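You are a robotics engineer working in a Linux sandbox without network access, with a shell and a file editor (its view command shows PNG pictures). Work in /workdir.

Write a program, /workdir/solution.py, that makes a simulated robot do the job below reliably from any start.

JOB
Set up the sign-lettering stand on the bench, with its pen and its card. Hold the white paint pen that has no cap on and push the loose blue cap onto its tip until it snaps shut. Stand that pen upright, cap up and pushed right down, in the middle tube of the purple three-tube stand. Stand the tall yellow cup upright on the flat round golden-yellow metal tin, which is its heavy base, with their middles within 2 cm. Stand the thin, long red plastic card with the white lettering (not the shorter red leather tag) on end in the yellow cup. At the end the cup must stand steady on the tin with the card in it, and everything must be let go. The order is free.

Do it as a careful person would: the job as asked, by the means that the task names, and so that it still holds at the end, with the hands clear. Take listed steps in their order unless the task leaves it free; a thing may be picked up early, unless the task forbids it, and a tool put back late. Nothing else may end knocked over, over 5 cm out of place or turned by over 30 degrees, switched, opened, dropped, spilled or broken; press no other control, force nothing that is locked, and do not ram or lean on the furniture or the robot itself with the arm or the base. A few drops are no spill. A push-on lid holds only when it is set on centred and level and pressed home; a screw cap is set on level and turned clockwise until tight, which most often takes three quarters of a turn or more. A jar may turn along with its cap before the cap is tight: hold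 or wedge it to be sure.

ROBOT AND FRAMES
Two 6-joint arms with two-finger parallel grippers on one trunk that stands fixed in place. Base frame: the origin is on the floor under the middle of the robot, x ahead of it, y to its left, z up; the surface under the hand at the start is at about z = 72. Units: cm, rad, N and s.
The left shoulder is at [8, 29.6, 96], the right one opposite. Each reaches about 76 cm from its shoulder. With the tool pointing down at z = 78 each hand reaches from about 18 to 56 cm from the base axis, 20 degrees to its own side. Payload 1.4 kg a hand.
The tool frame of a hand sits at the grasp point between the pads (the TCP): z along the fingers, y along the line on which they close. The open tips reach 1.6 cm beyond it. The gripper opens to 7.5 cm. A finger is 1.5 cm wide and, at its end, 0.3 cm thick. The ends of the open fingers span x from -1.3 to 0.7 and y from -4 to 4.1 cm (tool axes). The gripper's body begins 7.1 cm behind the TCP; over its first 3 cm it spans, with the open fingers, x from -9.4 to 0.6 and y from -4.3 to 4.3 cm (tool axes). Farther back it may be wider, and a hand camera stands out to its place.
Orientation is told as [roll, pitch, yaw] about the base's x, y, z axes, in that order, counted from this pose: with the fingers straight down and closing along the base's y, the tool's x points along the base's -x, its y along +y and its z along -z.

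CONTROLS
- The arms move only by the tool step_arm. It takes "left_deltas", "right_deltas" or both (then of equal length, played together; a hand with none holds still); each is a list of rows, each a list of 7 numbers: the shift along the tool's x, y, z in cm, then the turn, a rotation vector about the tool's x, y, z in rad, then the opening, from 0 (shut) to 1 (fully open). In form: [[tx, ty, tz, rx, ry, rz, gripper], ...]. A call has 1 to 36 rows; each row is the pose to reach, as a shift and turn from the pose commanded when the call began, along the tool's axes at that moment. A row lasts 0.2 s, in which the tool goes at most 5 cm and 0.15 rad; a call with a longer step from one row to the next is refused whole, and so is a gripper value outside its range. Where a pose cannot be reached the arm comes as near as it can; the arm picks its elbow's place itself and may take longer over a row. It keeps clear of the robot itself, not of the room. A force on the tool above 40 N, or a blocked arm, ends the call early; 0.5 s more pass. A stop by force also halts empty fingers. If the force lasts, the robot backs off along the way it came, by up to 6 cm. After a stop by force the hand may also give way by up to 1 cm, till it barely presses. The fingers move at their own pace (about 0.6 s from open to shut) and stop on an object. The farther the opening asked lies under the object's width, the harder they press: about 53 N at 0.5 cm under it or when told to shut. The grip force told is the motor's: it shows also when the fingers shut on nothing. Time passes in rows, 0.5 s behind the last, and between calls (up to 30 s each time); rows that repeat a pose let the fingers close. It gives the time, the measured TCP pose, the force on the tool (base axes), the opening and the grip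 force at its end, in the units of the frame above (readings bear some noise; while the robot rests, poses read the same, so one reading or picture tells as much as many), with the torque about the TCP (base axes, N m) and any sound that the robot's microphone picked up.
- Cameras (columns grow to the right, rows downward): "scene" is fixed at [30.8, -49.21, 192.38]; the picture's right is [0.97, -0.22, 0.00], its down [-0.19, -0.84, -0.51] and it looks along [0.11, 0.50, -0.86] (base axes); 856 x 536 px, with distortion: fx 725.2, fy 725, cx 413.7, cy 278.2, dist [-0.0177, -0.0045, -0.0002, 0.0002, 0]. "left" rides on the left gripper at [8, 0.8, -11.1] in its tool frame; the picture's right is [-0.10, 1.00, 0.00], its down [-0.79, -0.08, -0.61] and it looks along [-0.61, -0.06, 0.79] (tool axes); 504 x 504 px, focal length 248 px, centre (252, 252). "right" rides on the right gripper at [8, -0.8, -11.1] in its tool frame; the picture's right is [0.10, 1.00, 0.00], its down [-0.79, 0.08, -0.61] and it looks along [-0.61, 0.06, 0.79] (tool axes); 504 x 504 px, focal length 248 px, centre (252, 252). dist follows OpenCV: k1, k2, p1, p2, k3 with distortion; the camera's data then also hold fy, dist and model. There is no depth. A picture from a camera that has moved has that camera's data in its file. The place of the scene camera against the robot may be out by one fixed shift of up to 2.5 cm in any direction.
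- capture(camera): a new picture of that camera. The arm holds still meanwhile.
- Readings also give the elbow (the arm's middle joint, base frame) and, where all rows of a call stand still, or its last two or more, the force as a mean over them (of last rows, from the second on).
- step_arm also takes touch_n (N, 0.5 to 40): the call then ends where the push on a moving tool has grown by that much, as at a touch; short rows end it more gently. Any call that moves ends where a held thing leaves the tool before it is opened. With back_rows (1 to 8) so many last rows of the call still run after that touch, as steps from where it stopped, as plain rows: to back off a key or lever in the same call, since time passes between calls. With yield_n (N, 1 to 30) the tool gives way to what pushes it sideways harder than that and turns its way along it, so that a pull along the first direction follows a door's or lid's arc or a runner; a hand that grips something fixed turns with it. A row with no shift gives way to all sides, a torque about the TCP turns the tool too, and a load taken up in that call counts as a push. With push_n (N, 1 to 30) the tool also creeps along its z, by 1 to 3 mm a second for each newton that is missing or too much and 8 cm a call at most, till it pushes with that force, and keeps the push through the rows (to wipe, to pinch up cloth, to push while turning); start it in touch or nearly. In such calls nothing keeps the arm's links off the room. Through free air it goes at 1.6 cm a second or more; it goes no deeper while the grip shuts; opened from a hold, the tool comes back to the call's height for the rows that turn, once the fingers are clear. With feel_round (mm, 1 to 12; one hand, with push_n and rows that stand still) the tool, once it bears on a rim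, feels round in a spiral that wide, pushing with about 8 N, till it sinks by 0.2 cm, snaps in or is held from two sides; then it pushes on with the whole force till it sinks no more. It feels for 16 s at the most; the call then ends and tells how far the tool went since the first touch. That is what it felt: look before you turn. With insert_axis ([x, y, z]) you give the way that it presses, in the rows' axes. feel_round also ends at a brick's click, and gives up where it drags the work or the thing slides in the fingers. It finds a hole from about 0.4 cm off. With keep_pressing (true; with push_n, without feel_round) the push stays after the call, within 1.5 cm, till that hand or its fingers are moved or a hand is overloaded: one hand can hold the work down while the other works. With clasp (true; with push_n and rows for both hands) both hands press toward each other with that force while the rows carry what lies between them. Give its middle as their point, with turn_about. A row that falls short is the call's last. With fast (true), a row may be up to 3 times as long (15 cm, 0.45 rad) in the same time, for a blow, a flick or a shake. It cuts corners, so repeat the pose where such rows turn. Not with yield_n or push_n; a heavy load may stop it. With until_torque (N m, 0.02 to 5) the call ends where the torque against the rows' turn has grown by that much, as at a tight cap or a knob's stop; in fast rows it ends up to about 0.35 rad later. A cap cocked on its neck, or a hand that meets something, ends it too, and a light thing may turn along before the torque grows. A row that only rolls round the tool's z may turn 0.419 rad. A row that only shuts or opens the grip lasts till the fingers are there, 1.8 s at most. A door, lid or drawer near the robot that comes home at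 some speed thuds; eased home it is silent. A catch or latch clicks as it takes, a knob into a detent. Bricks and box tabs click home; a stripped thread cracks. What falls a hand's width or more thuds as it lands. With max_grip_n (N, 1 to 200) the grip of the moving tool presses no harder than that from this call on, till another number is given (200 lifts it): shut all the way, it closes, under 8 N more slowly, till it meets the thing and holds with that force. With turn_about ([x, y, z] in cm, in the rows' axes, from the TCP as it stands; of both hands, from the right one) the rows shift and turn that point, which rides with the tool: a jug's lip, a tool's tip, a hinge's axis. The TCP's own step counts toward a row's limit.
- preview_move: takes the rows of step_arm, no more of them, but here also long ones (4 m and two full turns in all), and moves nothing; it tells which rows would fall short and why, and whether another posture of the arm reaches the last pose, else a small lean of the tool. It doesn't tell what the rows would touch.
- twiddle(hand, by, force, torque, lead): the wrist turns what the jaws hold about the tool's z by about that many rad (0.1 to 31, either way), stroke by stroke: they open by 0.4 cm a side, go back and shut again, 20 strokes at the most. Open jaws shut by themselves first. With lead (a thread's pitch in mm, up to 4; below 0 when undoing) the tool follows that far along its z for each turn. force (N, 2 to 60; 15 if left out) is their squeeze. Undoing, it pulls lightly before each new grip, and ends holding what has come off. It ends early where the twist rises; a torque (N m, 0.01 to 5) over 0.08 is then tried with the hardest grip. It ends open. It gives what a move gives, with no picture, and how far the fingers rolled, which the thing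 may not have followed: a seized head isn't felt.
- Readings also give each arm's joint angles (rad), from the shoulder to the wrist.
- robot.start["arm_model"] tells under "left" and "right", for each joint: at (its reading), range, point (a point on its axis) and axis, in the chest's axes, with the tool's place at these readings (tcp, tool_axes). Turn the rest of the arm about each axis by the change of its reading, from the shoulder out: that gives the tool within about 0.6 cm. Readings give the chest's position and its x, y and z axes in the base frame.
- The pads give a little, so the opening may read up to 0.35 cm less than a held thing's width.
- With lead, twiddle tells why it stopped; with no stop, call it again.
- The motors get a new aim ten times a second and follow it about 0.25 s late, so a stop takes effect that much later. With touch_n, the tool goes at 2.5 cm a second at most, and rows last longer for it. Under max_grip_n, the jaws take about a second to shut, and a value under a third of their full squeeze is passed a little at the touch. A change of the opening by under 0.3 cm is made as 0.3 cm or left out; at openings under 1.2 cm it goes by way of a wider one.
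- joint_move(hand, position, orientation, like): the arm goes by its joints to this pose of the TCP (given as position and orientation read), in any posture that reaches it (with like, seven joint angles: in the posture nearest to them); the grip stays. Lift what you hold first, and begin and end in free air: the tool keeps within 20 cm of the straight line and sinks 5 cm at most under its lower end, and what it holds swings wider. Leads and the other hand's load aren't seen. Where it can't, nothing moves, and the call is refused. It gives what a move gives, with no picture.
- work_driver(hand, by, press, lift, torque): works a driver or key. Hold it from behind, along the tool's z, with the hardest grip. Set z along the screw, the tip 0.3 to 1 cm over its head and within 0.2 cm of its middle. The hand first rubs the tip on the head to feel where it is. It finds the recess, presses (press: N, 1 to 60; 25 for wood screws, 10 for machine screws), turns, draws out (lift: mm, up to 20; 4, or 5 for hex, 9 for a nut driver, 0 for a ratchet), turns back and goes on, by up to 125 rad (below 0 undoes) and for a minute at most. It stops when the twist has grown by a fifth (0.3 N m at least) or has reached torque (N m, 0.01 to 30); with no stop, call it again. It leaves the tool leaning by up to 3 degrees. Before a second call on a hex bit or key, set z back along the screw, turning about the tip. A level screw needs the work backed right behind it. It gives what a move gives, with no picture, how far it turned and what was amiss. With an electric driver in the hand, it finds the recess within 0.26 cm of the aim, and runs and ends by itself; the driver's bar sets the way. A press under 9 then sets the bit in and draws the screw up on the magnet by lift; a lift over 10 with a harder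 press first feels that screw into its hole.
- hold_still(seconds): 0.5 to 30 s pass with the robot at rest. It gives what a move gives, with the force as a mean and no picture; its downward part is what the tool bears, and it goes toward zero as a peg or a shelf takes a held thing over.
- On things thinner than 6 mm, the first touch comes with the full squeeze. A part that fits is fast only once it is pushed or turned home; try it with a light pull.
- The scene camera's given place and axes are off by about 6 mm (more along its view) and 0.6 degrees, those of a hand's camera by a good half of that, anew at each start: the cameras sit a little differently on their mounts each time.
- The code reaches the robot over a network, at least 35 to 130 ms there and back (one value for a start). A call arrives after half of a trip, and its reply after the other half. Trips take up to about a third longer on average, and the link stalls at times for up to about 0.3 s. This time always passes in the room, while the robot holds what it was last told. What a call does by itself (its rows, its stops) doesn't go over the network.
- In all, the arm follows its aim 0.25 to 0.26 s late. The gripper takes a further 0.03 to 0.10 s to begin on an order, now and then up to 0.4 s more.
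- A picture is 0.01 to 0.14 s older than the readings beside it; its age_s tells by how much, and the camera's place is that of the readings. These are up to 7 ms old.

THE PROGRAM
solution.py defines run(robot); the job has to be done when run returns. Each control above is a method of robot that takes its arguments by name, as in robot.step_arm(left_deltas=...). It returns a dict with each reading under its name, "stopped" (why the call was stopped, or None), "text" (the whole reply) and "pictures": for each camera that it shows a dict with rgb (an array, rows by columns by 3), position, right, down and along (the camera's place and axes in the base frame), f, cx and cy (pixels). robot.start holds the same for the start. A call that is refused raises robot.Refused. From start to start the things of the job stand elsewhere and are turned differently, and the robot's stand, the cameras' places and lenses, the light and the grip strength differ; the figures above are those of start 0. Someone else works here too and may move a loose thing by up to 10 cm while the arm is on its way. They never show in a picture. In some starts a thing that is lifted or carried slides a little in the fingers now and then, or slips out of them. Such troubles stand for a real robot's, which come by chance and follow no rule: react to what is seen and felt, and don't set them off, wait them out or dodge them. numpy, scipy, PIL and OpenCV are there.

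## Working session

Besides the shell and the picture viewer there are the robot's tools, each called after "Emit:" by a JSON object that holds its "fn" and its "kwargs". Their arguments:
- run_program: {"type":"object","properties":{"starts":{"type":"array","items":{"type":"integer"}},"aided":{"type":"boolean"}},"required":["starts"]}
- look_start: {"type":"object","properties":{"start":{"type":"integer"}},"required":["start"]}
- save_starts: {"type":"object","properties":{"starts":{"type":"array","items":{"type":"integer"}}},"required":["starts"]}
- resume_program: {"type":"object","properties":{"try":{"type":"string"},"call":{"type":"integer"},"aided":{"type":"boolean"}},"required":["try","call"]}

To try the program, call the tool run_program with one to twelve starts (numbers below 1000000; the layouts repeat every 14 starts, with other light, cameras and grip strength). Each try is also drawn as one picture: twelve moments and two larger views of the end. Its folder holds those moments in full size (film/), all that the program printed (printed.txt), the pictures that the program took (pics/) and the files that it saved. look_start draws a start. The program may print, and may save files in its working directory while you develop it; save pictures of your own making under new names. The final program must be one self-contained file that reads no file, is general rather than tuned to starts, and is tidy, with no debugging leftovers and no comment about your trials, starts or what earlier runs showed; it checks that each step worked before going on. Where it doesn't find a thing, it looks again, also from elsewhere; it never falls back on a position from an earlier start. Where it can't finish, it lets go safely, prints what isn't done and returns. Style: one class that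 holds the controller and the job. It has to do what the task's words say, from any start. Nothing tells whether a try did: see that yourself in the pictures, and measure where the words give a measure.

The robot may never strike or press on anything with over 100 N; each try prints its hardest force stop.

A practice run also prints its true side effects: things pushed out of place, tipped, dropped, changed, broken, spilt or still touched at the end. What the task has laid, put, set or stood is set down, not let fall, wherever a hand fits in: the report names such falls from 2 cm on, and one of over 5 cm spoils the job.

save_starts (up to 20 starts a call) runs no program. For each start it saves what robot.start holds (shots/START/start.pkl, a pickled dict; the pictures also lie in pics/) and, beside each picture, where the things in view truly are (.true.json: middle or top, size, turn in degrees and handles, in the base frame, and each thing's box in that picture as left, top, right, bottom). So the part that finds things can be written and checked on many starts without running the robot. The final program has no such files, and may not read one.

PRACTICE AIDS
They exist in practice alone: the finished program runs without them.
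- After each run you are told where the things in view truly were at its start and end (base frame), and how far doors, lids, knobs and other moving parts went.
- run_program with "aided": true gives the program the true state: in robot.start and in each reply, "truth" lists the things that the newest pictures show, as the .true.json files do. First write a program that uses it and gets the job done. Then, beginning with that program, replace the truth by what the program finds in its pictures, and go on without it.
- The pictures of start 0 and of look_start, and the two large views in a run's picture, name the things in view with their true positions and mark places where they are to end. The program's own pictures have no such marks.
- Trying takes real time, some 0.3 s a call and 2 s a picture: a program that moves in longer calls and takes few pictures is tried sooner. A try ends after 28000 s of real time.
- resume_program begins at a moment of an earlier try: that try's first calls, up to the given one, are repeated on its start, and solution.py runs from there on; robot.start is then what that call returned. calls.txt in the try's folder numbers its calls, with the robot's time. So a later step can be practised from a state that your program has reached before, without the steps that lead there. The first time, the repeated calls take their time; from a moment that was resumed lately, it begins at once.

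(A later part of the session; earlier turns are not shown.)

View /workdir/view/b.png

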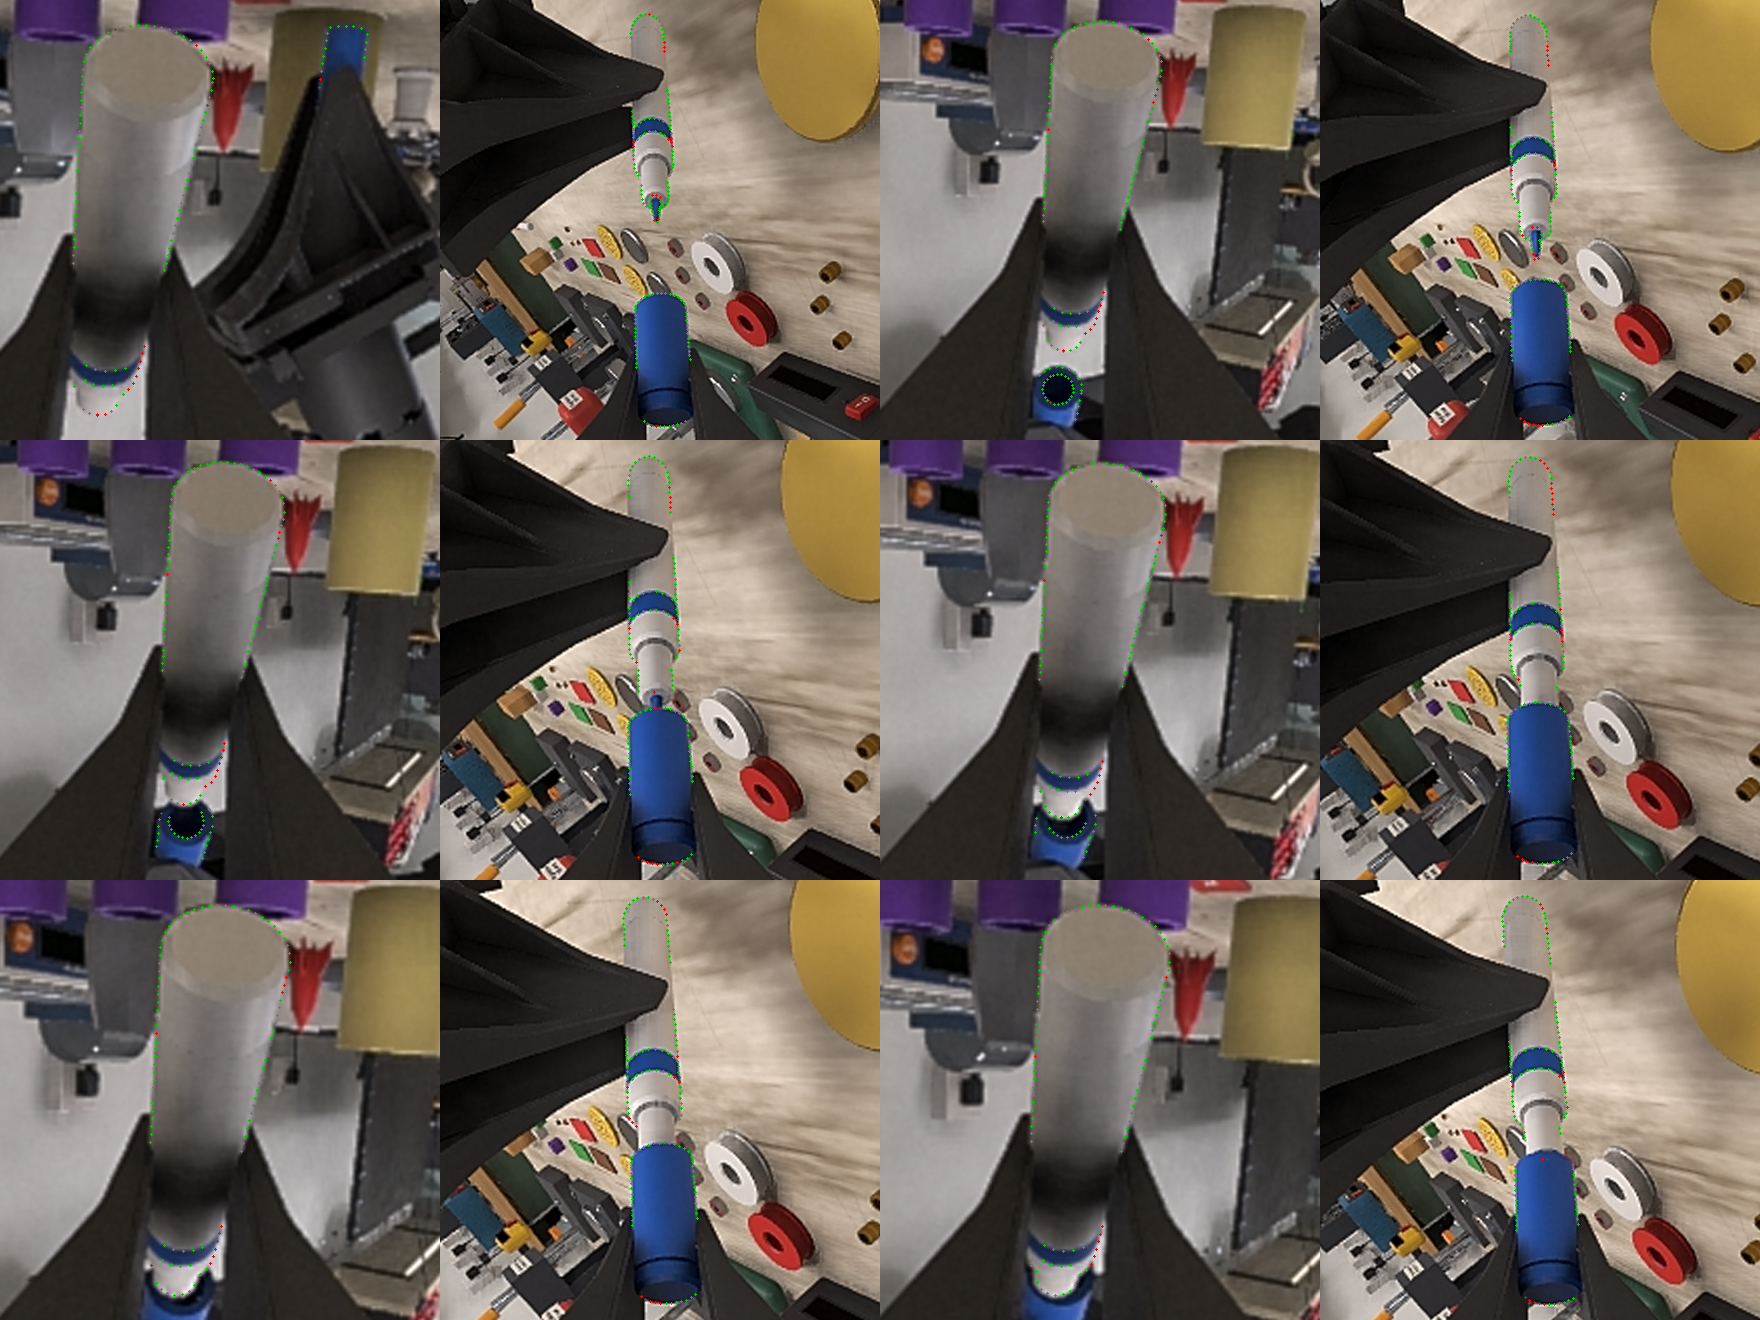

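```bash
cd /workdir; ls; wc -l dev/*.py; cat dev/p1.py
```

```text
dev
pics
runs
shots
solution.py
start0
view
   36 dev/base.py
   28 dev/crop.py
   24 dev/exp1.py
   52 dev/fing.py
   70 dev/hook.py
   44 dev/kin.py
   12 dev/mont.py
  326 dev/p1.py
  410 dev/p2.py
  269 dev/p3.py
   34 dev/rp.py
   58 dev/shape.py
   34 dev/shape2.py
   18 dev/t1.py
   20 dev/t2.py
    6 dev/t3.py
   11 dev/t4.py
   32 dev/t5.py
   14 dev/t6.py
   29 dev/t7.py
   15 dev/t8.py
   18 dev/t9.py
   14 dev/tab.py
  105 dev/vis.py
 1679 total
"""Sets up the sign-lettering stand.

The left hand holds the cap and the right hand the pen while the two are pushed together. The left hand then
stands the pen in the middle tube and the cup on the tin, and hands the card over to be lowered into the cup.
Things are found by fitting their outlines in the hand cameras' pictures. One Kalman filter keeps the poses
of the things together with the errors of the arms' readings. Poses are 4 x 4 matrices, lengths are in cm.
"""

from itertools import product
from types import SimpleNamespace as Record

import cv2
import numpy as np
from numpy.linalg import inv, norm
from scipy.spatial import ConvexHull
from scipy.spatial.transform import Rotation

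X, Y, Z = np.eye(3)
BENCH = 72.0
FULL_OPENING = 7.5
JOINTS = [0, 1, 3, 4, 5, 6]
STIFFNESS = 100 * np.array([80, 80, 80, 10, 10, 10])  # N cm per rad
FRICTION_LAG = np.radians([0.2, 0.5, 0.3, 0.22, 0.25, 0.25])
JOINT_OFFSET = np.radians([1.0, 1.2, 1.5, 4.0, 2.5, 3.0])
JOINT_PLAY = np.radians([0.15, 0.2, 0.25, 0.4, 0.35, 0.4])
ON_BENCH = (5, 5, 0.04, 0.003, 0.003, 0.6)  # how far a thing may stray: shifts in cm, turns in rad
IN_HAND = (0.5, 0.1, 0.5, 0.04, 0.15, 0.04)

# A finger's outline in tool axes; y counts outward from its inner face.
FINGER = np.array([[0.66, 2.2, -4.5], [0.66, 1.14, -2], [0.66, 0.74, -1], [0.66, 0.28, 1.63], [0.66, 0, 1.63],
                   [-0.43, 0, 1.63], [-1.87, 0, 0], [-2.71, 0, -1.5], [-5.58, 0, -4]])
LAST_ROW = 322  # the gripper's body fills the picture below this row
HUES = {"blue": (220, 16, 0.45), "red": (0, 14, 0.5), "purple": (268, 18, 0.35), "yellow": (48, 12, 0.34)}
OPPONENT = np.array([[0.4, 0.4, 0.4], [1.4, -1.4, 0], [0.8, 0.8, -1.6]], np.float32)

# Measures along each thing's own z, from its middle.
PEN_TAIL, PEN_BAND, PEN_SHOULDER, PEN_NECK, PEN_TIP = -6.12, (1.44, 2.28), 3.26, 5.06, 6.17
PEN_RADIUS, CAP_RADIUS, CAP_BORE, CUP_RADIUS = 0.79, 0.86, 0.56, 3.2
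CAP_END, CUP_END, CARD_END, TIN_END = 2.0, 4.5, 3.73, 1.0
CUP_FLOOR, TUBE_FLOOR, TUBE_MOUTH = -4.1, -1.6, 2.35


def rot(vector):
    vector = np.array(vector, float)
    return Rotation.from_rotvec(vector.reshape(-1, 3)).as_matrix().reshape(vector.shape + (3,))


def pose(place=(0, 0, 0), axes=np.eye(3)):
    place = np.asarray(place, float)
    result = np.zeros(np.broadcast_shapes(place.shape[:-1], axes.shape[:-2]) + (4, 4))
    result[..., :3, :3], result[..., :3, 3], result[..., 3, 3] = axes, place, 1
    return result


def turn(axis, degrees):
    return pose(axes=rot(np.multiply.outer(np.radians(degrees), axis)))


def hand_pose(place, yaw, tilt):
    """Fingers down, then tilted away from the camera's side, then turned about the vertical."""
    return pose(place) @ turn(Z, yaw) @ turn(Y, 180 - np.asarray(tilt))


def apply(frame, points):
    return points @ frame[:3, :3].T + frame[:3, 3]


def twist(start, end):
    """The shift and the rotation vector that lead from one pose to another."""
    return np.r_[end[:3, 3] - start[:3, 3], Rotation.from_matrix(end[:3, :3] @ start[:3, :3].T).as_rotvec()]


def nudge(frame, step):
    return pose(frame[:3, 3] + step[:3], rot(step[3:]) @ frame[:3, :3])


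def swing(start, end):
    """The smallest rotation vector that turns one direction into another."""
    axis = np.cross(start, end)
    return axis / (norm(axis) + 1e-12) * np.arctan2(norm(axis), start @ end)


def heading(vector):
    return np.degrees(np.arctan2(vector[1], vector[0]))


def grid(*values):
    return np.array(list(product(*values)), float).T


def ramp(value, zero, one):
    return np.clip((value - zero) / (one - zero), 0, 1)


def solid(corners, colour=None):
    """A convex body: its corners, its bounding planes and a sparse cover of its edges with points."""
    hull = ConvexHull(corners)
    ends = corners[np.vstack([hull.simplices[:, pair] for pair in ([0, 1], [1, 2], [0, 2])])]
    cover = np.vstack([ends[:, 0] * share + ends[:, 1] * (1 - share) for share in np.linspace(0, 1, 9)])
    cover = cover[np.unique(np.floor(cover / 1.3), axis=0, return_index=True)[1]]
    return Record(corners=corners, colour=colour, planes=np.unique(hull.equations.round(4), axis=0),
                  cover=np.vstack([cover, corners[:: 1 + len(corners) // 24]]))


def lathe(profile, colour=None, x=0.0):
    angle = np.arange(36) * np.pi / 18
    return solid(np.vstack([np.c_[x + r * np.cos(angle), r * np.sin(angle), np.full(36, z)] for r, z in profile]), colour)


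def block(xs, ys, zs, colour=None):
    return solid(grid(xs, ys, zs).T, colour)


def cap_body(z):
    return lathe([(CAP_RADIUS, z - CAP_END), (CAP_RADIUS, z + CAP_END - 0.18), (0.68, z + CAP_END)], "blue")


def catalogue():
    """The things of the job. A rest is a way to lie on the bench. Mark and patch are the middle of the thing's
    colour and the range of its area as seen, in square cm."""
    upright, lying = lambda height: pose(height * Z), lambda height: pose(height * Z) @ turn(Y, 90)
    barrel = lathe([(PEN_RADIUS, PEN_TAIL), (PEN_RADIUS, PEN_SHOULDER - 0.13), (0.65, PEN_SHOULDER)], "white")
    neck = lathe([(0.52, PEN_SHOULDER), (0.52, PEN_NECK - 0.12), (0.4, PEN_NECK)], "white")
    nib = lathe([(0.21, PEN_NECK), (0.08, PEN_TIP)], "blue")
    tubes = [lathe([(1.53, -2.2), (1.53, TUBE_MOUTH)], "purple", x) for x in (-5, 0, 5)]
    plate = block((-7.4, 7.4), (-3.42, 3.42), (-2.4, -1.8), "purple")
    tin = lathe([(4.16, -TIN_END), (4.16, TIN_END - 0.43), (3.73, TIN_END)], "yellow")
    cup = lathe([(CUP_RADIUS, -CUP_END), (CUP_RADIUS, CUP_END)], "yellow")
    card = block((-0.15, 0.15), (-1.47, 1.47), (-CARD_END, CARD_END), "red")
    plain = dict(mark=np.zeros(3), round=True, pose=None, holder=None, freedom=np.zeros(6), doubt=0)
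    return {name: Record(**{**plain, "name": name, **traits}) for name, traits in {
        "stand": dict(parts=[plate] + tubes, colour="purple", rests=[upright(2.4)], patch=(25, 200), mark=-Z, round=False),
        "tin": dict(parts=[tin], colour="yellow", rests=[upright(TIN_END)], patch=(15, 180)),
        "cup": dict(parts=[cup], colour="yellow", rests=[upright(CUP_END), lying(3.2)], patch=(15, 180)),
        "card": dict(parts=[card], colour="red", rests=[lying(0.16)], patch=(3, 32), round=False),
        "pen": dict(parts=[barrel, neck, nib], colour="blue", rests=[lying(0.8)], patch=(0.35, 2.6), mark=1.86 * Z),
        "cap": dict(parts=[cap_body(0)], colour="blue", rests=[upright(CAP_END), lying(0.87)], patch=(1.5, 12)),
    }.items()}


def gripper_parts():
    """The two convex pieces of a finger on the +y side, and the fixed parts of a hand."""
    def piece(sections):
        return solid(np.array([[x, y, z] for z, back, thick in sections for x in (0.66, back) for y in (0, thick)]))

    finger = [piece([(1.63, -0.43, 0.28), (0, -1.87, 0.56), (-1.5, -2.71, 0.9)]),
              piece([(-1.5, -2.71, 0.9), (-4.5, -6.2, 2.2), (-6.8, -9.2, 2.4)])]
    fixed = [block((-9.4, 0.7), (-4.8, 4.8), (-11, -6.8)), lathe([(3.6, -26), (3.6, -11)], x=-4.4),
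             block((0, 9.8), (-2.6, 2.6), (-14, -9.3))]
    return finger, fixed


def project(view, points):
    return points[:, :2] / np.maximum(points[:, 2:], 0.5) * view.focal + view.centre


def sample(image, pixels):
    pixels = pixels.astype(np.float32)
    return cv2.remap(image, pixels[..., 0], pixels[..., 1], cv2.INTER_LINEAR, borderMode=cv2.BORDER_REPLICATE)


def develop(picture, gain):
    """The picture in balanced colours, with a map for each colour that tells how much a pixel looks like it."""
    rgb = cv2.GaussianBlur(picture["rgb"].astype(np.float32) * gain, (0, 0), 0.7)
    hue, saturation, value = cv2.split(cv2.cvtColor(cv2.GaussianBlur(rgb, (0, 0), 0.7), cv2.COLOR_RGB2HSV))
    like = {name: ramp(np.abs((hue - middle + 180) % 360 - 180), span + 4, span - 4)
            * ramp(saturation, least - 0.08, least + 0.08) * ramp(value, 20, 35)
            for name, (middle, span, least) in HUES.items()}
    like["dark"] = ramp(value, 105, 75) * ramp(saturation, 0.4, 0.25)
    like["bore"] = like["blue"]
    like["white"] = ramp(saturation, 0.35, 0.25) * ramp(value, 45, 65)
    return Record(opponent=rgb @ OPPONENT.T, like=like, focal=picture["f"], centre=np.array([picture["cx"], picture["cy"]]),
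                  warmth=cv2.GaussianBlur(rgb[..., 0] - rgb[..., 2], (0, 0), 1.0) / (value + 5), blobs={})


def blobs(view, colour):
    """The middles and areas of the patches of one colour."""
    if colour not in view.blobs:
        mask = (view.like[colour][:LAST_ROW] > 0.5).astype(np.uint8)
        _, _, stats, middles = cv2.connectedComponentsWithStats(mask)
        view.blobs[colour] = [(middle, area) for middle, area in zip(middles[1:], stats[1:, 4]) if area >= 10]
    return view.blobs[colour]


def outline(view, thing, frame):
    """Points on the outline of a thing at this pose in the camera's axes, with their outward normals in the
    picture and the colour that lies inside of them."""
    shapes = []
    for part in thing.parts:
        corners = apply(frame, part.corners)
        corners = corners[cv2.convexHull(project(view, corners).astype(np.float32), returnPoints=False)[:, 0]]
        pixels = project(view, corners)
        sides = np.roll(pixels, -1, 0) - pixels
        lengths = norm(sides, axis=1) + 1e-9
        shapes.append((corners, pixels, sides[:, ::-1] * [1, -1] / lengths[:, None], lengths))
    points, normals, colours = [], [], []
    for index, (corners, _, outward, lengths) in enumerate(shapes):
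        run = np.r_[0, np.cumsum(lengths)]
        marks = np.arange(min(1.2, run[-1] / 2), run[-1], max(2.5, run[-1] / 160))
        side = np.clip(np.searchsorted(run, marks) - 1, 0, len(lengths) - 1)
        first, second, share = corners[side], np.roll(corners, -1, 0)[side], (marks - run[side]) / lengths[side]
        share = share * first[:, 2] / (share * first[:, 2] + (1 - share) * second[:, 2] + 1e-9)
        spots = first + (second - first) * share[:, None]
        free = np.ones(len(spots), bool)
        for other, (_, pixels, bounds, _) in enumerate(shapes):
            if other != index and thing.parts[other].colour == thing.parts[index].colour:
                beyond = (project(view, spots) @ bounds.T - (pixels * bounds).sum(1)).max(1)
                free &= beyond > (1.5 if other < index else -0.3)
        points.append(spots[free])
        normals.append(outward[side][free])
        colours += [thing.parts[index].colour] * free.sum()
    points, normals, colours = np.vstack(points), np.vstack(normals), np.array(colours)
    axis, angle = frame[:3, 2], np.arange(24) * np.pi / 12
    radial = np.c_[np.cos(angle), np.sin(angle)] @ frame[:3, :2].T
    rings = []
    if thing.name == "pen":
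        height = (points - frame[:3, 3]) @ axis
        colours = np.where((PEN_BAND[0] < height) & (height < PEN_BAND[1]), "blue", colours)
        rings = [(PEN_RADIUS, z, radial, way * axis, "blue") for z, way in zip(PEN_BAND, (-1, 1))]
    elif thing.name == "cap":
        rings = [(CAP_BORE, -CAP_END, -axis, -radial, "bore")]
    for radius, z, surface, outward, colour in rings:
        spots = frame[:3, 3] + radius * radial + z * axis
        facing, pixels = (surface * spots).sum(1) / norm(spots, axis=1) < -0.3, project(view, spots)
        across = (project(view, spots + 0.01 * np.cross(axis, radial)) - pixels)[:, ::-1] * [1, -1]
        across *= np.sign((across * (project(view, spots + 0.01 * outward) - pixels)).sum(1))[:, None]
        across /= norm(across, axis=1)[:, None] + 1e-12
        points, normals = np.vstack([points, spots[facing]]), np.vstack([normals, across[facing]])
        colours = np.append(colours, np.full(facing.sum(), colour))
    return points, normals, colours


def in_sight(view, points, screens):
    """Which points lie in the picture and behind none of the screens, each given by its bounding planes."""
    pixels = project(view, points)
    clear = (points[:, 2] > 3) & (pixels.min(1) > 5) & (pixels[:, 0] < 2 * view.centre[0] - 5) & (pixels[:, 1] < LAST_ROW)
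    for planes in screens:
        slope = points @ planes[:, :3].T + 1e-9
        crossing = -planes[:, 3] / slope
        enter = np.where(slope < 0, crossing, 0).max(1)
        leave = np.where(slope > 0, crossing, 1).min(1)
        clear &= np.maximum(enter, 0) >= np.minimum(leave, 0.98)
    return clear


def find_edges(view, pixels, normals, colours, reach):
    """How far along its normal the edge of its colour lies from each pixel, and how sure that is: 1 if the
    colours on its two sides are right, 0.5 for any edge close by where colour tells little, 0 for none."""
    steps = np.arange(-reach - 3, reach + 3.01, 0.5)
    lines = pixels[:, None] + normals[:, None] * steps[None, :, None]
    along = normals[:, None, ::-1] * [1, -1]
    shades = np.mean([sample(view.opponent, lines + side * along) for side in (-1, 0, 1)], 0)
    contrast = norm(shades[:, 8:-4] - shades[:, 4:-8], axis=2)
    like, white = np.zeros(lines.shape[:2], np.float32), colours == "white"
    for colour in set(colours):
        like[colours == colour] = sample(view.like[colour], lines[colours == colour])
    if white.any():
        warmth = sample(view.warmth, lines[white])
        like[white] *= ramp(warmth - min(0.05, np.percentile(warmth, 20)), 0.08, 0.04)
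    steps, count, each = steps[6:-6], len(steps) - 12, np.arange(len(pixels))
    inside, outside = (np.mean([like[:, i:i + count] for i in range(first, first + 4)], 0) for first in (0, 9))
    border = inside * (1 - np.where(white, 0.6, 1)[:, None] * outside)
    faint = (white | (colours == "bore")) & (reach <= 4)
    best = (np.sqrt(contrast) * (border + 0.5 * faint[:, None]) * np.exp(-0.5 * (steps / reach) ** 2)).argmax(1)
    for _ in range(3):
        best = np.clip(best, 1, count - 2)
        best += np.argmax([contrast[each, best + i] for i in (-1, 0, 1)], 0) - 1
    found = (best > 0) & (best < count - 1)
    best = np.clip(best, 1, count - 2)
    before, peak, after = (contrast[each, best + i] for i in (-1, 0, 1))
    offsets = steps[best] + 0.5 * np.clip(0.5 * (before - after) / (before - 2 * peak + after - 1e-6), -1, 1)
    return offsets, (found & (peak > 7)) * np.maximum(border[each, best] > 0.25, 0.5 * faint)


def edge_slopes(view, points, normals, pivot):
    """How the edges move along their normals as the points shift, and turn about the pivot."""
    shift = np.c_[normals, -(normals * points[:, :2]).sum(1) / points[:, 2]] * view.focal / points[:, 2:]
    return np.c_[shift, np.cross(points - pivot, shift)]


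def arm_model(model, chest):
    """An arm's joints at the start, with the point where its last two axes meet."""
    at, limits, point, axis = (np.array(model[key], float)[JOINTS] for key in ("at", "range", "point", "axis"))
    point, axis = point + chest, axis / norm(axis, axis=1)[:, None]
    home = pose(model["tcp"] + chest, Rotation.from_matrix(np.array(model["tool_axes"]).T).as_matrix())
    wrist = point[5] + axis[5] * ((point[4] - point[5]) @ axis[5])
    return Record(at=at, limits=limits, point=point, axis=axis, home=home, wrist=wrist)


def forward(arm, angles):
    """The tool's pose and the Jacobian at these joint angles."""
    frame, points, axes = np.eye(4), [], []
    for point, axis, turned in zip(arm.point, arm.axis, rot(arm.axis * (angles - arm.at)[:, None])):
        points.append(apply(frame, point))
        axes.append(frame[:3, :3] @ axis)
        frame = frame @ pose(point - turned @ point, turned)
    frame = frame @ arm.home
    return frame, np.c_[np.cross(axes, frame[:3, 3] - np.array(points)), axes].T


def inverse(arm, frames):
    """The joint angles for tool poses, and how far the elbow is from being stretched out (below 0: out of reach)."""
    normal = arm.axis[1]

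    def in_plane(vector):
        return vector @ (Z + 1j * np.cross(normal, Z))

    moved = frames.reshape(-1, 4, 4) @ inv(arm.home)
    wrist = moved[:, :3] @ np.r_[arm.wrist, 1] - arm.point[0]
    base = np.angle(wrist @ (X + 1j * Y) / ((arm.wrist - arm.point[0]) @ (X + 1j * Y)))
    undo = rot(np.outer(-base, Z))
    wrist, axes = (undo @ wrist[..., None])[..., 0], undo @ moved[:, :3, :3]
    last = axes @ arm.axis[5]
    bend = np.arccos(np.clip(last @ normal, -1, 1)) - np.arccos(arm.axis[5] @ normal)
    pitch = np.angle(in_plane(last) / in_plane(arm.axis[5]))
    span = in_plane(wrist - arm.point[1] + arm.point[0]) - in_plane(arm.wrist - arm.point[3]) * np.exp(1j * pitch)
    upper, lower = in_plane(arm.point[2] - arm.point[1]), in_plane(arm.point[3] - arm.point[2])
    cosine = (abs(span) ** 2 - abs(upper) ** 2 - abs(lower) ** 2) / (2 * abs(upper * lower))
    elbow = np.arccos(np.clip(cosine, -1, 1)) - np.angle(lower / upper)
    shoulder = np.angle(span / (upper + lower * np.exp(1j * elbow)))
    rest = (rot(np.outer(pitch, normal)) @ rot(np.outer(bend, arm.axis[4]))).swapaxes(1, 2) @ axes
    angles = arm.at + np.c_[base * arm.axis[0, 2], shoulder, elbow, pitch - shoulder - elbow, bend,
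                            Rotation.from_matrix(rest).as_rotvec() @ arm.axis[5]]
    angles[:, [3, 5]] = (angles[:, [3, 5]] + np.pi) % (2 * np.pi) - np.pi
    return angles, 2 * (0.96 - cosine)
```

```bash
cd /workdir; cat dev/p2.py
```

```text
class SignStand:
    """The controller of both arms and the job. A step that goes wrong raises RuntimeError and is begun again."""

    def __init__(self, robot):
        self.robot = robot
        self.finger, self.fixed = gripper_parts()
        self.things = list(catalogue().values())
        self.stand, self.tin, self.cup, self.card, self.pen, self.cap = self.things
        self.cov = np.zeros((66, 66))
        for index, thing in enumerate(self.things):
            thing.span = slice(30 + 6 * index, 36 + 6 * index)
        self.hands = self.left, self.right = self.make_hand("left", 1, 0), self.make_hand("right", -1, 15)
        self.heard = ""

    # ---------------------------------------------------------------- the arms' state

    def make_hand(self, name, side, first):
        """A hand's error is made of six joint offsets, the six joints' play and a shift."""
        start = self.robot.start
        picture, reading = start["pictures"][name], self.reading(name, start)
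        arm = arm_model(start["arm_model"][name], np.array(start["chest position"]))
        angles = inverse(arm, reading)[0][0]
        body = picture["rgb"][440:500, 215:290].mean((0, 1))
        hand = Record(name=name, side=side, arm=arm, angles=angles, aim=angles, error=np.zeros(15), load=None,
                      span=slice(first, first + 15), width=start[f"{name}_width"], opening=FULL_OPENING,
                      gain=(np.array([0.97, 1, 1.05]) * body[1] / body).astype(np.float32),
                      nominal_mount=inv(reading) @ self.camera_pose(picture))
        hand.mount = self.calibrate(hand, develop(picture, hand.gain))
        spread = np.diag(np.r_[JOINT_OFFSET, JOINT_PLAY, [0.6] * 3])
        spread[12:, :6] = -forward(arm, angles)[1][:3] * JOINT_OFFSET
        self.cov[hand.span, hand.span] = spread @ spread.T
        return hand

    @staticmethod
    def reading(name, reply):
        axes = Rotation.from_euler("xyz", reply[f"{name}_orientation"]).as_matrix()
        return pose(reply[f"{name}_position"], axes) @ turn(Y, 180)

    @staticmethod
    def camera_pose(picture):
        axes = np.c_[picture["right"], picture["down"], picture["along"]]
        return pose(picture["position"], Rotation.from_matrix(axes).as_matrix())

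    @staticmethod
    def calibrate(hand, view):
        """Finds where the camera really sits from the outline of the open fingers."""
        share = (np.arange(6) + 0.5)[:, None, None] / 6
        prior = np.diag(np.repeat([0.35, 0.005], 3) ** -2.0)
        frame = nominal = inv(hand.nominal_mount)
        for reach in (14, 10, 6, 4, 3, 2):
            weight, pull = prior.copy(), -prior @ twist(nominal, frame)
            for side in (1, -1):
                corners = apply(frame, (FINGER + Y * hand.width / 2) * [1, side, 1])
                points = (corners[:-1] * share + corners[1:] * (1 - share)).reshape(-1, 3)
                sides = np.tile(np.diff(project(view, corners), axis=0), (6, 1))
                normals = sides[:, ::-1] * [-side, side] / norm(sides, axis=1)[:, None]
                pixels = project(view, points)
                offsets, found = find_edges(view, pixels, normals, np.full(len(points), "dark"), reach)
                trust = found * (pixels[:, 1] < 292) * np.minimum(norm(sides, axis=1) / 9, 4) / (1 + (4 * offsets / reach) ** 2)
                slopes = edge_slopes(view, points, normals, frame[:3, 3])
                weight += slopes.T @ (slopes * trust[:, None])
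                pull += slopes.T @ (trust * offsets)
            frame = nudge(frame, np.linalg.solve(weight, pull))
        return inv(frame)

    def follow(self, hand, reading):
        """Takes a new reading in. What was known of the joints' play fades as they move."""
        angles = inverse(hand.arm, reading)[0][0]
        moved = np.abs(angles - hand.angles).sum()
        kept = np.exp(-moved / 0.6) * (0.9 if moved > 0.012 else 1)
        offsets = np.arange(6) + hand.span.start
        play = offsets + 6
        hand.angles = angles
        hand.error[6:12] *= kept
        self.cov[play] *= kept
        self.cov[:, play] *= kept
        self.cov[play, play] += JOINT_PLAY ** 2 * (1 - kept ** 2)
        self.cov[offsets, offsets] += 0.002 ** 2 * moved

    @staticmethod
    def kinematics(hand, angles):
        frame, jacobian = forward(hand.arm, angles + hand.error[:6] + hand.error[6:12])
        return pose(hand.error[12:]) @ frame, jacobian

    def tool(self, hand):
        """Where the tool truly is."""
        return self.kinematics(hand, hand.angles)[0]

    @staticmethod
    def solve(hand, frames):
        """The joint readings that bring the tool to these true poses, and their margin to the arm's limits."""
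        angles, stretch = inverse(hand.arm, pose(-hand.error[12:]) @ frames)
        angles -= hand.error[:6] + hand.error[6:12]
        margins = np.c_[angles - hand.arm.limits[:, 0], hand.arm.limits[:, 1] - angles, np.sin(angles[:, 4]) - 0.2]
        return angles, np.minimum(margins.min(1) - 0.02, stretch)

    def other(self, hand):
        return self.right if hand is self.left else self.left

    def where(self, thing):
        return thing.pose if thing.holder is None else self.tool(thing.holder) @ thing.pose

    def hand_bodies(self, hand, tool, width):
        """The four pieces of the fingers and then the fixed parts, each with its pose."""
        fingers = [tool @ np.diag([1, side, 1, 1]) @ pose(Y * width / 2) for side in (1, -1)]
        return list(product(fingers, self.finger)) + [(tool, part) for part in self.fixed]

    def bodies(self, skip):
        """The convex bodies of all hands and known things but these."""
        skip = [id(item) for item in skip]
        found = [(self.where(thing), part) for thing in self.things for part in thing.parts
                 if thing.pose is not None and id(thing) not in skip]
        for hand in self.hands:
            if id(hand) not in skip:
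                found += self.hand_bodies(hand, self.tool(hand), hand.width)
        return found

    # ---------------------------------------------------------------- seeing

    def settle_at(self, thing, frame, holder, freedom):
        """Gives a thing a new pose, in the holder's axes if it has one, and says how far it may stray from it."""
        thing.pose, thing.holder, thing.freedom, thing.doubt = frame, holder, np.array(freedom, float), 0
        self.loosen(thing)

    def loosen(self, thing):
        self.cov[thing.span] = self.cov[:, thing.span] = 0
        self.cov[thing.span, thing.span] = np.diag(thing.freedom ** 2)

    def relate(self, hand, thing):
        """The thing's pose in this hand's camera, and how that depends on the filter's state."""
        world, slopes = self.where(thing), np.zeros((6, len(self.cov)))
        slopes[:, thing.span] = np.kron(np.eye(2), world[:3, :3] @ thing.pose[:3, :3].T)
        for mover, sign in ((thing.holder, 1), (hand, -1)):
            if mover is not None:
                tool, jacobian = self.kinematics(mover, mover.angles)
                carry = np.eye(6)
                carry[:3, 3:] = np.cross(world[:3, 3] - tool[:3, 3], np.eye(3))
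                slopes[:, mover.span] += sign * carry @ np.c_[jacobian, jacobian, np.eye(6, 3)]
        camera = inv(self.tool(hand) @ hand.mount)
        return camera @ world, np.kron(np.eye(2), camera[:3, :3]) @ slopes

    def fit(self, view, thing, guess, reaches):
        """Fits a thing's outline to the picture, beginning at a guess of its pose."""
        start, slopes = self.relate(view.hand, Record(**{**vars(thing), **vars(guess)}))
        free = slopes[:, thing.span] * guess.freedom
        prior = inv(slopes @ self.cov @ slopes.T + free @ free.T + 1e-5 * np.eye(6))
        match, frame = Record(guess=guess, quality=0, share=0), start
        for reach in reaches:
            points, normals, colours = outline(view, thing, frame)
            own = [part.planes @ inv(frame) + [0, 0, 0, 0.05] for part in thing.parts]
            shown = in_sight(view, points, view.screens + own)
            if shown.sum() < 14 or norm(frame[:3, 3]) > 55:
                return Record(guess=guess, quality=0, share=0)
            points, normals, colours = points[shown], normals[shown], colours[shown]
            offsets, found = find_edges(view, project(view, points), normals, colours, reach)
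            rows = edge_slopes(view, points, normals, frame[:3, 3])
            if thing.round:
                rows[:, 3:] -= np.outer(rows[:, 3:] @ frame[:3, 2], frame[:3, 2])
            trust = found * np.where(colours == "white", 0.35, 1) / (1 + (3 * offsets / reach) ** 2) / (0.12 + found.sum() / 200)
            match.frame, match.share, match.rows, match.offsets, match.trust = frame, shown.mean(), rows, offsets, trust
            match.points, match.colours, match.normals = points, colours, normals
            match.good = found * (np.abs(offsets) < max(1.3, reach - 1))
            step = np.linalg.solve(prior + rows.T @ (rows * trust[:, None]),
                                   rows.T @ (trust * offsets) - prior @ twist(start, frame))
            frame = nudge(frame, step)
        along = match.normals @ np.linalg.eigh(match.normals.T @ match.normals)[1]
        side = 2 * np.abs(along).argmax(1) + (along.sum(1) > 0)
        groups = [side == index for index in range(4)] + [match.colours == colour for colour in set(match.colours)]
        weakest = min((match.good[group].sum() + 2) / (group.sum() + 2) for group in groups)
        match.quality = 0.7 * match.good.mean() + 0.3 * weakest + 0.15 * (match.colours == "white").mean()
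        return match

    def guesses(self, view, thing):
        """Poses worth trying for a thing that isn't where it was thought to be."""
        if thing.holder is not None:
            return [Record(pose=turn(Y, angle) @ thing.pose @ pose(slide * Z), freedom=thing.freedom)
                    for angle in (-40, -25, -12, 0, 12, 25, 40) for slide in (-1.5, -0.7, 0, 0.7, 1.5)]
        camera, found = self.tool(view.hand) @ view.hand.mount, []
        for rest, (middle, area) in product(thing.rests, blobs(view, thing.colour)):
            ray = camera[:3, :3] @ np.r_[(middle - view.centre) / view.focal, 1]
            depth = (BENCH + apply(rest, thing.mark)[2] - camera[2, 3]) / min(ray[2], -0.05)
            place = camera[:3, 3] + depth * ray
            if depth * norm(ray) > 48 or not thing.patch[0] < area * (depth / view.focal) ** 2 / norm(ray) < thing.patch[1]:
                continue
            if thing.pose is not None and norm((place - thing.pose[:3, 3])[:2]) > 16 + 8 * thing.doubt:
                continue
            yaws = [0] if thing.round and rest[2, 2] > 0.9 else np.arange(0, 360 if thing.mark.any() else 180, 10)
            for frame in turn(Z, yaws) @ rest:
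                frame[:3, 3] = place - frame[:3, :3] @ thing.mark
                found.append(Record(pose=frame, freedom=np.array(ON_BENCH)))
        return found

    def sight(self, view, thing, search):
        """Looks for one thing in a picture and tells whether it was seen."""
        camera = self.tool(view.hand) @ view.hand.mount
        fingers = self.hand_bodies(view.hand, self.tool(view.hand), view.hand.width)[:4]
        view.screens = [part.planes @ inv(frame) @ camera - [0, 0, 0, margin]
                        for bodies, margin in ((fingers, 0.06), (self.bodies([thing, view.hand]), 0.3))
                        for frame, part in bodies]
        if thing.pose is not None:
            for reaches in ((4, 3, 2, 2), (18, 12, 8, 5, 3, 2, 2)):
                match = self.fit(view, thing, Record(pose=thing.pose, freedom=thing.freedom), reaches)
                if match.quality > (0.6 if thing.holder else 0.72) and match.share > (0.15 if thing.holder else 0.3) and self.fuse(view, thing, match):
                    return True
        if not search:
            return False
        rough = sorted((self.fit(view, thing, guess, (10, 5)) for guess in self.guesses(view, thing)), key=lambda m: -m.quality)
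        fine = [self.fit(view, thing, match.guess, (10, 8, 5, 4, 3, 2, 2)) for match in rough[:5] if match.quality > 0.25]
        for match in sorted(fine, key=lambda m: -m.quality * min(m.share, 0.8)):
            if match.quality > 0.75 and match.share > (0.15 if thing.holder else 0.55):
                before = thing.pose, thing.holder, thing.freedom
                self.settle_at(thing, match.guess.pose, thing.holder, match.guess.freedom)
                if self.fuse(view, thing, match):
                    return True
                self.settle_at(thing, *before)
        return False

    def fuse(self, view, thing, match):
        """Takes a fitted pose into the filter. One that is far from what was known means that the thing has moved."""
        system = np.c_[np.ones(len(match.rows)), match.rows, match.offsets] * np.sqrt(match.trust)[:, None]
        system = np.linalg.qr(np.vstack([system, np.eye(1, 8) / 0.3]), mode="r")[1:7]  # edges may all lie a bit out or in
        root, measured = system[:, 1:7], system[:, 7]
        floor = root @ np.c_[np.diag(np.repeat([0.02, 0.004], 3)), np.r_[0.008 * match.frame[:3, 3], 0, 0, 0]]
        noise = np.eye(6) + floor @ floor.T

        def compare():
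            frame, slopes = self.relate(view.hand, thing)
            gap = twist(match.frame, frame)
            if thing.round:
                gap[3:] = swing(match.frame[:3, 2], frame[:3, 2])
            return measured - root @ gap, root @ slopes

        surprise, slopes = compare()
        own = slopes[:, thing.span] * thing.freedom
        expected = slopes @ self.cov @ slopes.T + noise
        match.misfit = surprise @ np.linalg.solve(expected, surprise)
        if surprise @ np.linalg.solve(expected + own @ own.T, surprise) > 50:
            return False
        if match.misfit > 25:
            self.loosen(thing)
        total = np.zeros(len(self.cov))
        for _ in range(3):
            surprise, slopes = compare()
            gain = np.linalg.solve(slopes @ self.cov @ slopes.T + noise, slopes @ self.cov).T
            step = gain @ (surprise + slopes @ total) - total
            total += step
            for hand in self.hands:
                hand.error += step[hand.span]
            for each in self.things:
                if each.pose is not None:
                    each.pose = nudge(each.pose, step[each.span])
        self.cov -= gain @ slopes @ self.cov
        self.cov = (self.cov + self.cov.T) / 2
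        thing.doubt = 0
        return True

    def look(self, hand, *wanted):
        """Takes a picture, updates what it shows and tells whether all the wanted things were seen."""
        picture = self.robot.capture(camera=hand.name)["pictures"][hand.name]
        self.follow(hand, self.camera_pose(picture) @ inv(hand.nominal_mount))
        return self.study(hand, picture, wanted)

    def study(self, hand, picture, wanted):
        view = develop(picture, hand.gain)
        view.hand, complete = hand, True
        for thing in self.things:
            sought = any(thing is each for each in wanted)
            complete &= self.sight(view, thing, sought or thing.pose is None) or not sought
        return complete

    # ---------------------------------------------------------------- moving

    def drive(self, paths, **options):
        """Plays rows of joint angles, given as (hand, rows) with rows of equal length."""
        for first in range(0, len(paths[0][1]), 24):
            for hand, path in paths:
                origin = inv(forward(hand.arm, hand.aim)[0])
                steps = [twist(np.eye(4), origin @ forward(hand.arm, row)[0]) for row in path[first:first + 24]]
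                options[f"{hand.name}_deltas"] = [[*map(float, step), hand.opening / FULL_OPENING] for step in steps]
            reply = self.robot.step_arm(**options)
            for hand, path in paths:
                hand.aim = path[first:first + 24][-1]
            self.note(reply)
            if reply["stopped"]:
                for hand, _ in paths:
                    hand.aim = hand.angles
            for hand in self.hands:
                if hand.load is not None and hand.width < hand.held_width - 0.4:
                    self.lose(hand)
            if reply["stopped"]:
                raise RuntimeError(f"the arm was stopped: {reply['stopped']}")

    def note(self, reply):
        self.heard += reply["text"].lower()
        for hand in self.hands:
            hand.width = reply[f"{hand.name}_width"]
            self.follow(hand, self.reading(hand.name, reply))

    def path(self, hand, route, pace):
        """Rows of joint angles through these poses, straight where the arm allows it; None if one is out of reach."""
        rows, start = [hand.angles], self.tool(hand)
        for end in route:
            gap = twist(start, end)
            count = 1 + int(1.5 * max(norm(gap[:3]) / pace, norm(gap[3:]) / 0.1))
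            share = np.linspace(0, 1, count + 1)[1:]
            angles, margin = self.solve(hand, np.array([nudge(start, gap * s * s * (3 - 2 * s)) for s in share]))
            if margin[-1] < -0.015:
                return None
            if margin.min() < -0.015 or np.abs(np.diff(np.vstack([rows[-1], angles]), axis=0)).max() > 0.25:
                change = angles[-1] - rows[-1]
                share = np.linspace(0, 1, 2 + int(1.5 * np.abs(change) @ np.maximum(np.array([60, 55, 50, 25, 22, 5]) / pace, 10)))[1:]
                angles = rows[-1] + np.outer(share * share * (3 - 2 * share), change)
            rows += list(angles)
            start = end
        return np.array(rows[1:])

    def play(self, hand, rows):
        """Plays a path with as much lead as the joints' friction takes away."""
        previous, lead, aims = hand.angles, np.clip(hand.aim - hand.angles, -FRICTION_LAG, FRICTION_LAG), []
        extra = hand.aim - hand.angles - lead
        count = int(np.abs(extra).sum() / 0.04)
        aims += [hand.aim - extra * (index + 1) / (count + 1) for index in range(count)]
        for row in rows:
            lead = np.clip(lead + 4 * (row - previous), -FRICTION_LAG, FRICTION_LAG)
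            aims.append(row + lead)
            previous = row
        self.drive([(hand, aims + aims[-1:])])

    def move(self, hand, goal, pace=1.5, within=None):
        """Goes straight to a pose, and if asked to corrects what friction leaves over."""
        rows = self.path(hand, [goal], pace)
        if rows is None:
            raise RuntimeError("a pose is out of reach")
        self.play(hand, rows)
        if within:
            self.trim(hand, rows[-1], within)

    def trim(self, hand, angles, within):
        point = np.zeros(3) if hand.load is None else hand.load.pose[:3, 3]
        for _ in range(6):
            if norm(apply(self.kinematics(hand, angles)[0], point) - apply(self.tool(hand), point)) < within:
                return
            error, lead = angles - hand.angles, hand.aim - hand.angles
            needed = np.sign(error) * np.clip(lead * np.sign(error), 0.7 * FRICTION_LAG, 3 * FRICTION_LAG)
            self.drive([(hand, [np.where(np.abs(error) > 0.0015, angles + needed, hand.aim)] * 2)])

    def clearance(self, hand, frames, width, obstacles):
        """For each pose, the least distance of the hand and its load from the obstacles, and of its body from the bench."""
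        own = [apply(frame, part.cover) for frame, part in self.hand_bodies(hand, np.eye(4), width)]
        load = [apply(hand.load.pose, part.cover) for part in hand.load.parts] if hand.load else []
        points = np.array([apply(frame, np.vstack(own + load)) for frame in frames])
        room = np.full(points.shape[:2], 5.0)
        body = slice(sum(map(len, own[:4])), sum(map(len, own)))
        room[:, body] = np.minimum(points[:, body, 2] - BENCH, 5)
        for frame, part in obstacles:
            corners = apply(frame, part.corners)
            near = ((points > corners.min(0) - 3) & (points < corners.max(0) + 3)).all(2)
            if near.any():
                planes = part.planes @ inv(frame)
                room[near] = np.minimum(room[near], (points[near] @ planes[:, :3].T + planes[:, 3]).max(1))
        return room.min(1)

    def travel(self, hand, goal):
        """Goes to a pose by the lowest way that keeps clear of the things and the other hand."""
        start, obstacles = self.tool(hand), self.bodies([hand, hand.load])
        gap, width = twist(start, goal), max(hand.width, hand.opening)
        needed = min(1.8, self.clearance(hand, [start, goal], width, obstacles).min() - 0.2)
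        least = 0 if hand.load or norm(gap[:2]) < 6 else max(0, BENCH + 11 - min(start[2, 3], goal[2, 3]))
        best, pace = None, 1.6 if hand.load else 3
        for lift, pull in sorted(product((0, 2, 5, 9, 14), (0, 4, 8, 12, 16)), key=lambda way: 2 * way[0] + way[1]):
            floor = min(start[2, 3], goal[2, 3]) + least + lift
            route = [start] + [pose(-pull * X) @ nudge(start, gap * share) for share in (0.2, 0.8) if pull] + [goal]
            route = [pose(max(0, floor - frame[2, 3]) * Z) @ frame for frame in route] + [goal]
            rows = self.path(hand, [frame for frame, before in zip(route, [start] + route) if norm(frame - before) > 0.01] or [goal], pace)
            if rows is not None:
                room = self.clearance(hand, [self.kinematics(hand, row)[0] for row in rows], width, obstacles).min()
                if best is None or room > best[0]:
                    best = room, rows
                if room >= needed:
                    break
        if best is None or best[0] < min(needed, 0.2):
            raise RuntimeError("there is no clear way")
        self.play(hand, best[1])

    def choose(self, options, cost, skip=(), width=None):
        """The index of the best of several ways to do something. Each (hand, poses) must be in reach and clear."""
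        obstacles = self.bodies([*skip, *self.hands, *(hand.load for hand in self.hands)])
        for hand, frames in options:
            angles, margin = self.solve(hand, frames)
            twisted = 0.3 * (angles[:, 5] ** 2 + (angles[:, 4] - np.pi / 2) ** 2)
            cost = cost + np.where(margin > 0.01, 5 * ramp(margin, 0.3, 0) ** 2 + twisted, np.inf) / len(options)
        best, lowest = None, np.inf
        for index in np.argsort(cost)[:400]:
            if cost[index] >= lowest:
                break
            room = min(self.clearance(hand, [frames[index]], width or hand.width, obstacles)[0] for hand, frames in options)
            total = cost[index] + 10 * ramp(room, 3, 0) ** 2
            if room > 0.3 and total < lowest:
                best, lowest = index, total
        return best

    def grip(self, hand, opening, squeeze=None):
        hand.opening = float(np.clip(opening, 0, FULL_OPENING))
        self.drive([(hand, [hand.aim] * 3)], **({"max_grip_n": squeeze} if squeeze else {}))

    def relax(self, *hands):
        """Takes away whatever the hands press with."""
        count = 2 + int(max(np.abs(hand.aim - hand.angles).sum() for hand in hands) / 0.05)
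        self.drive([(hand, np.linspace(hand.aim, hand.angles, count + 1)[1:]) for hand in hands])
```

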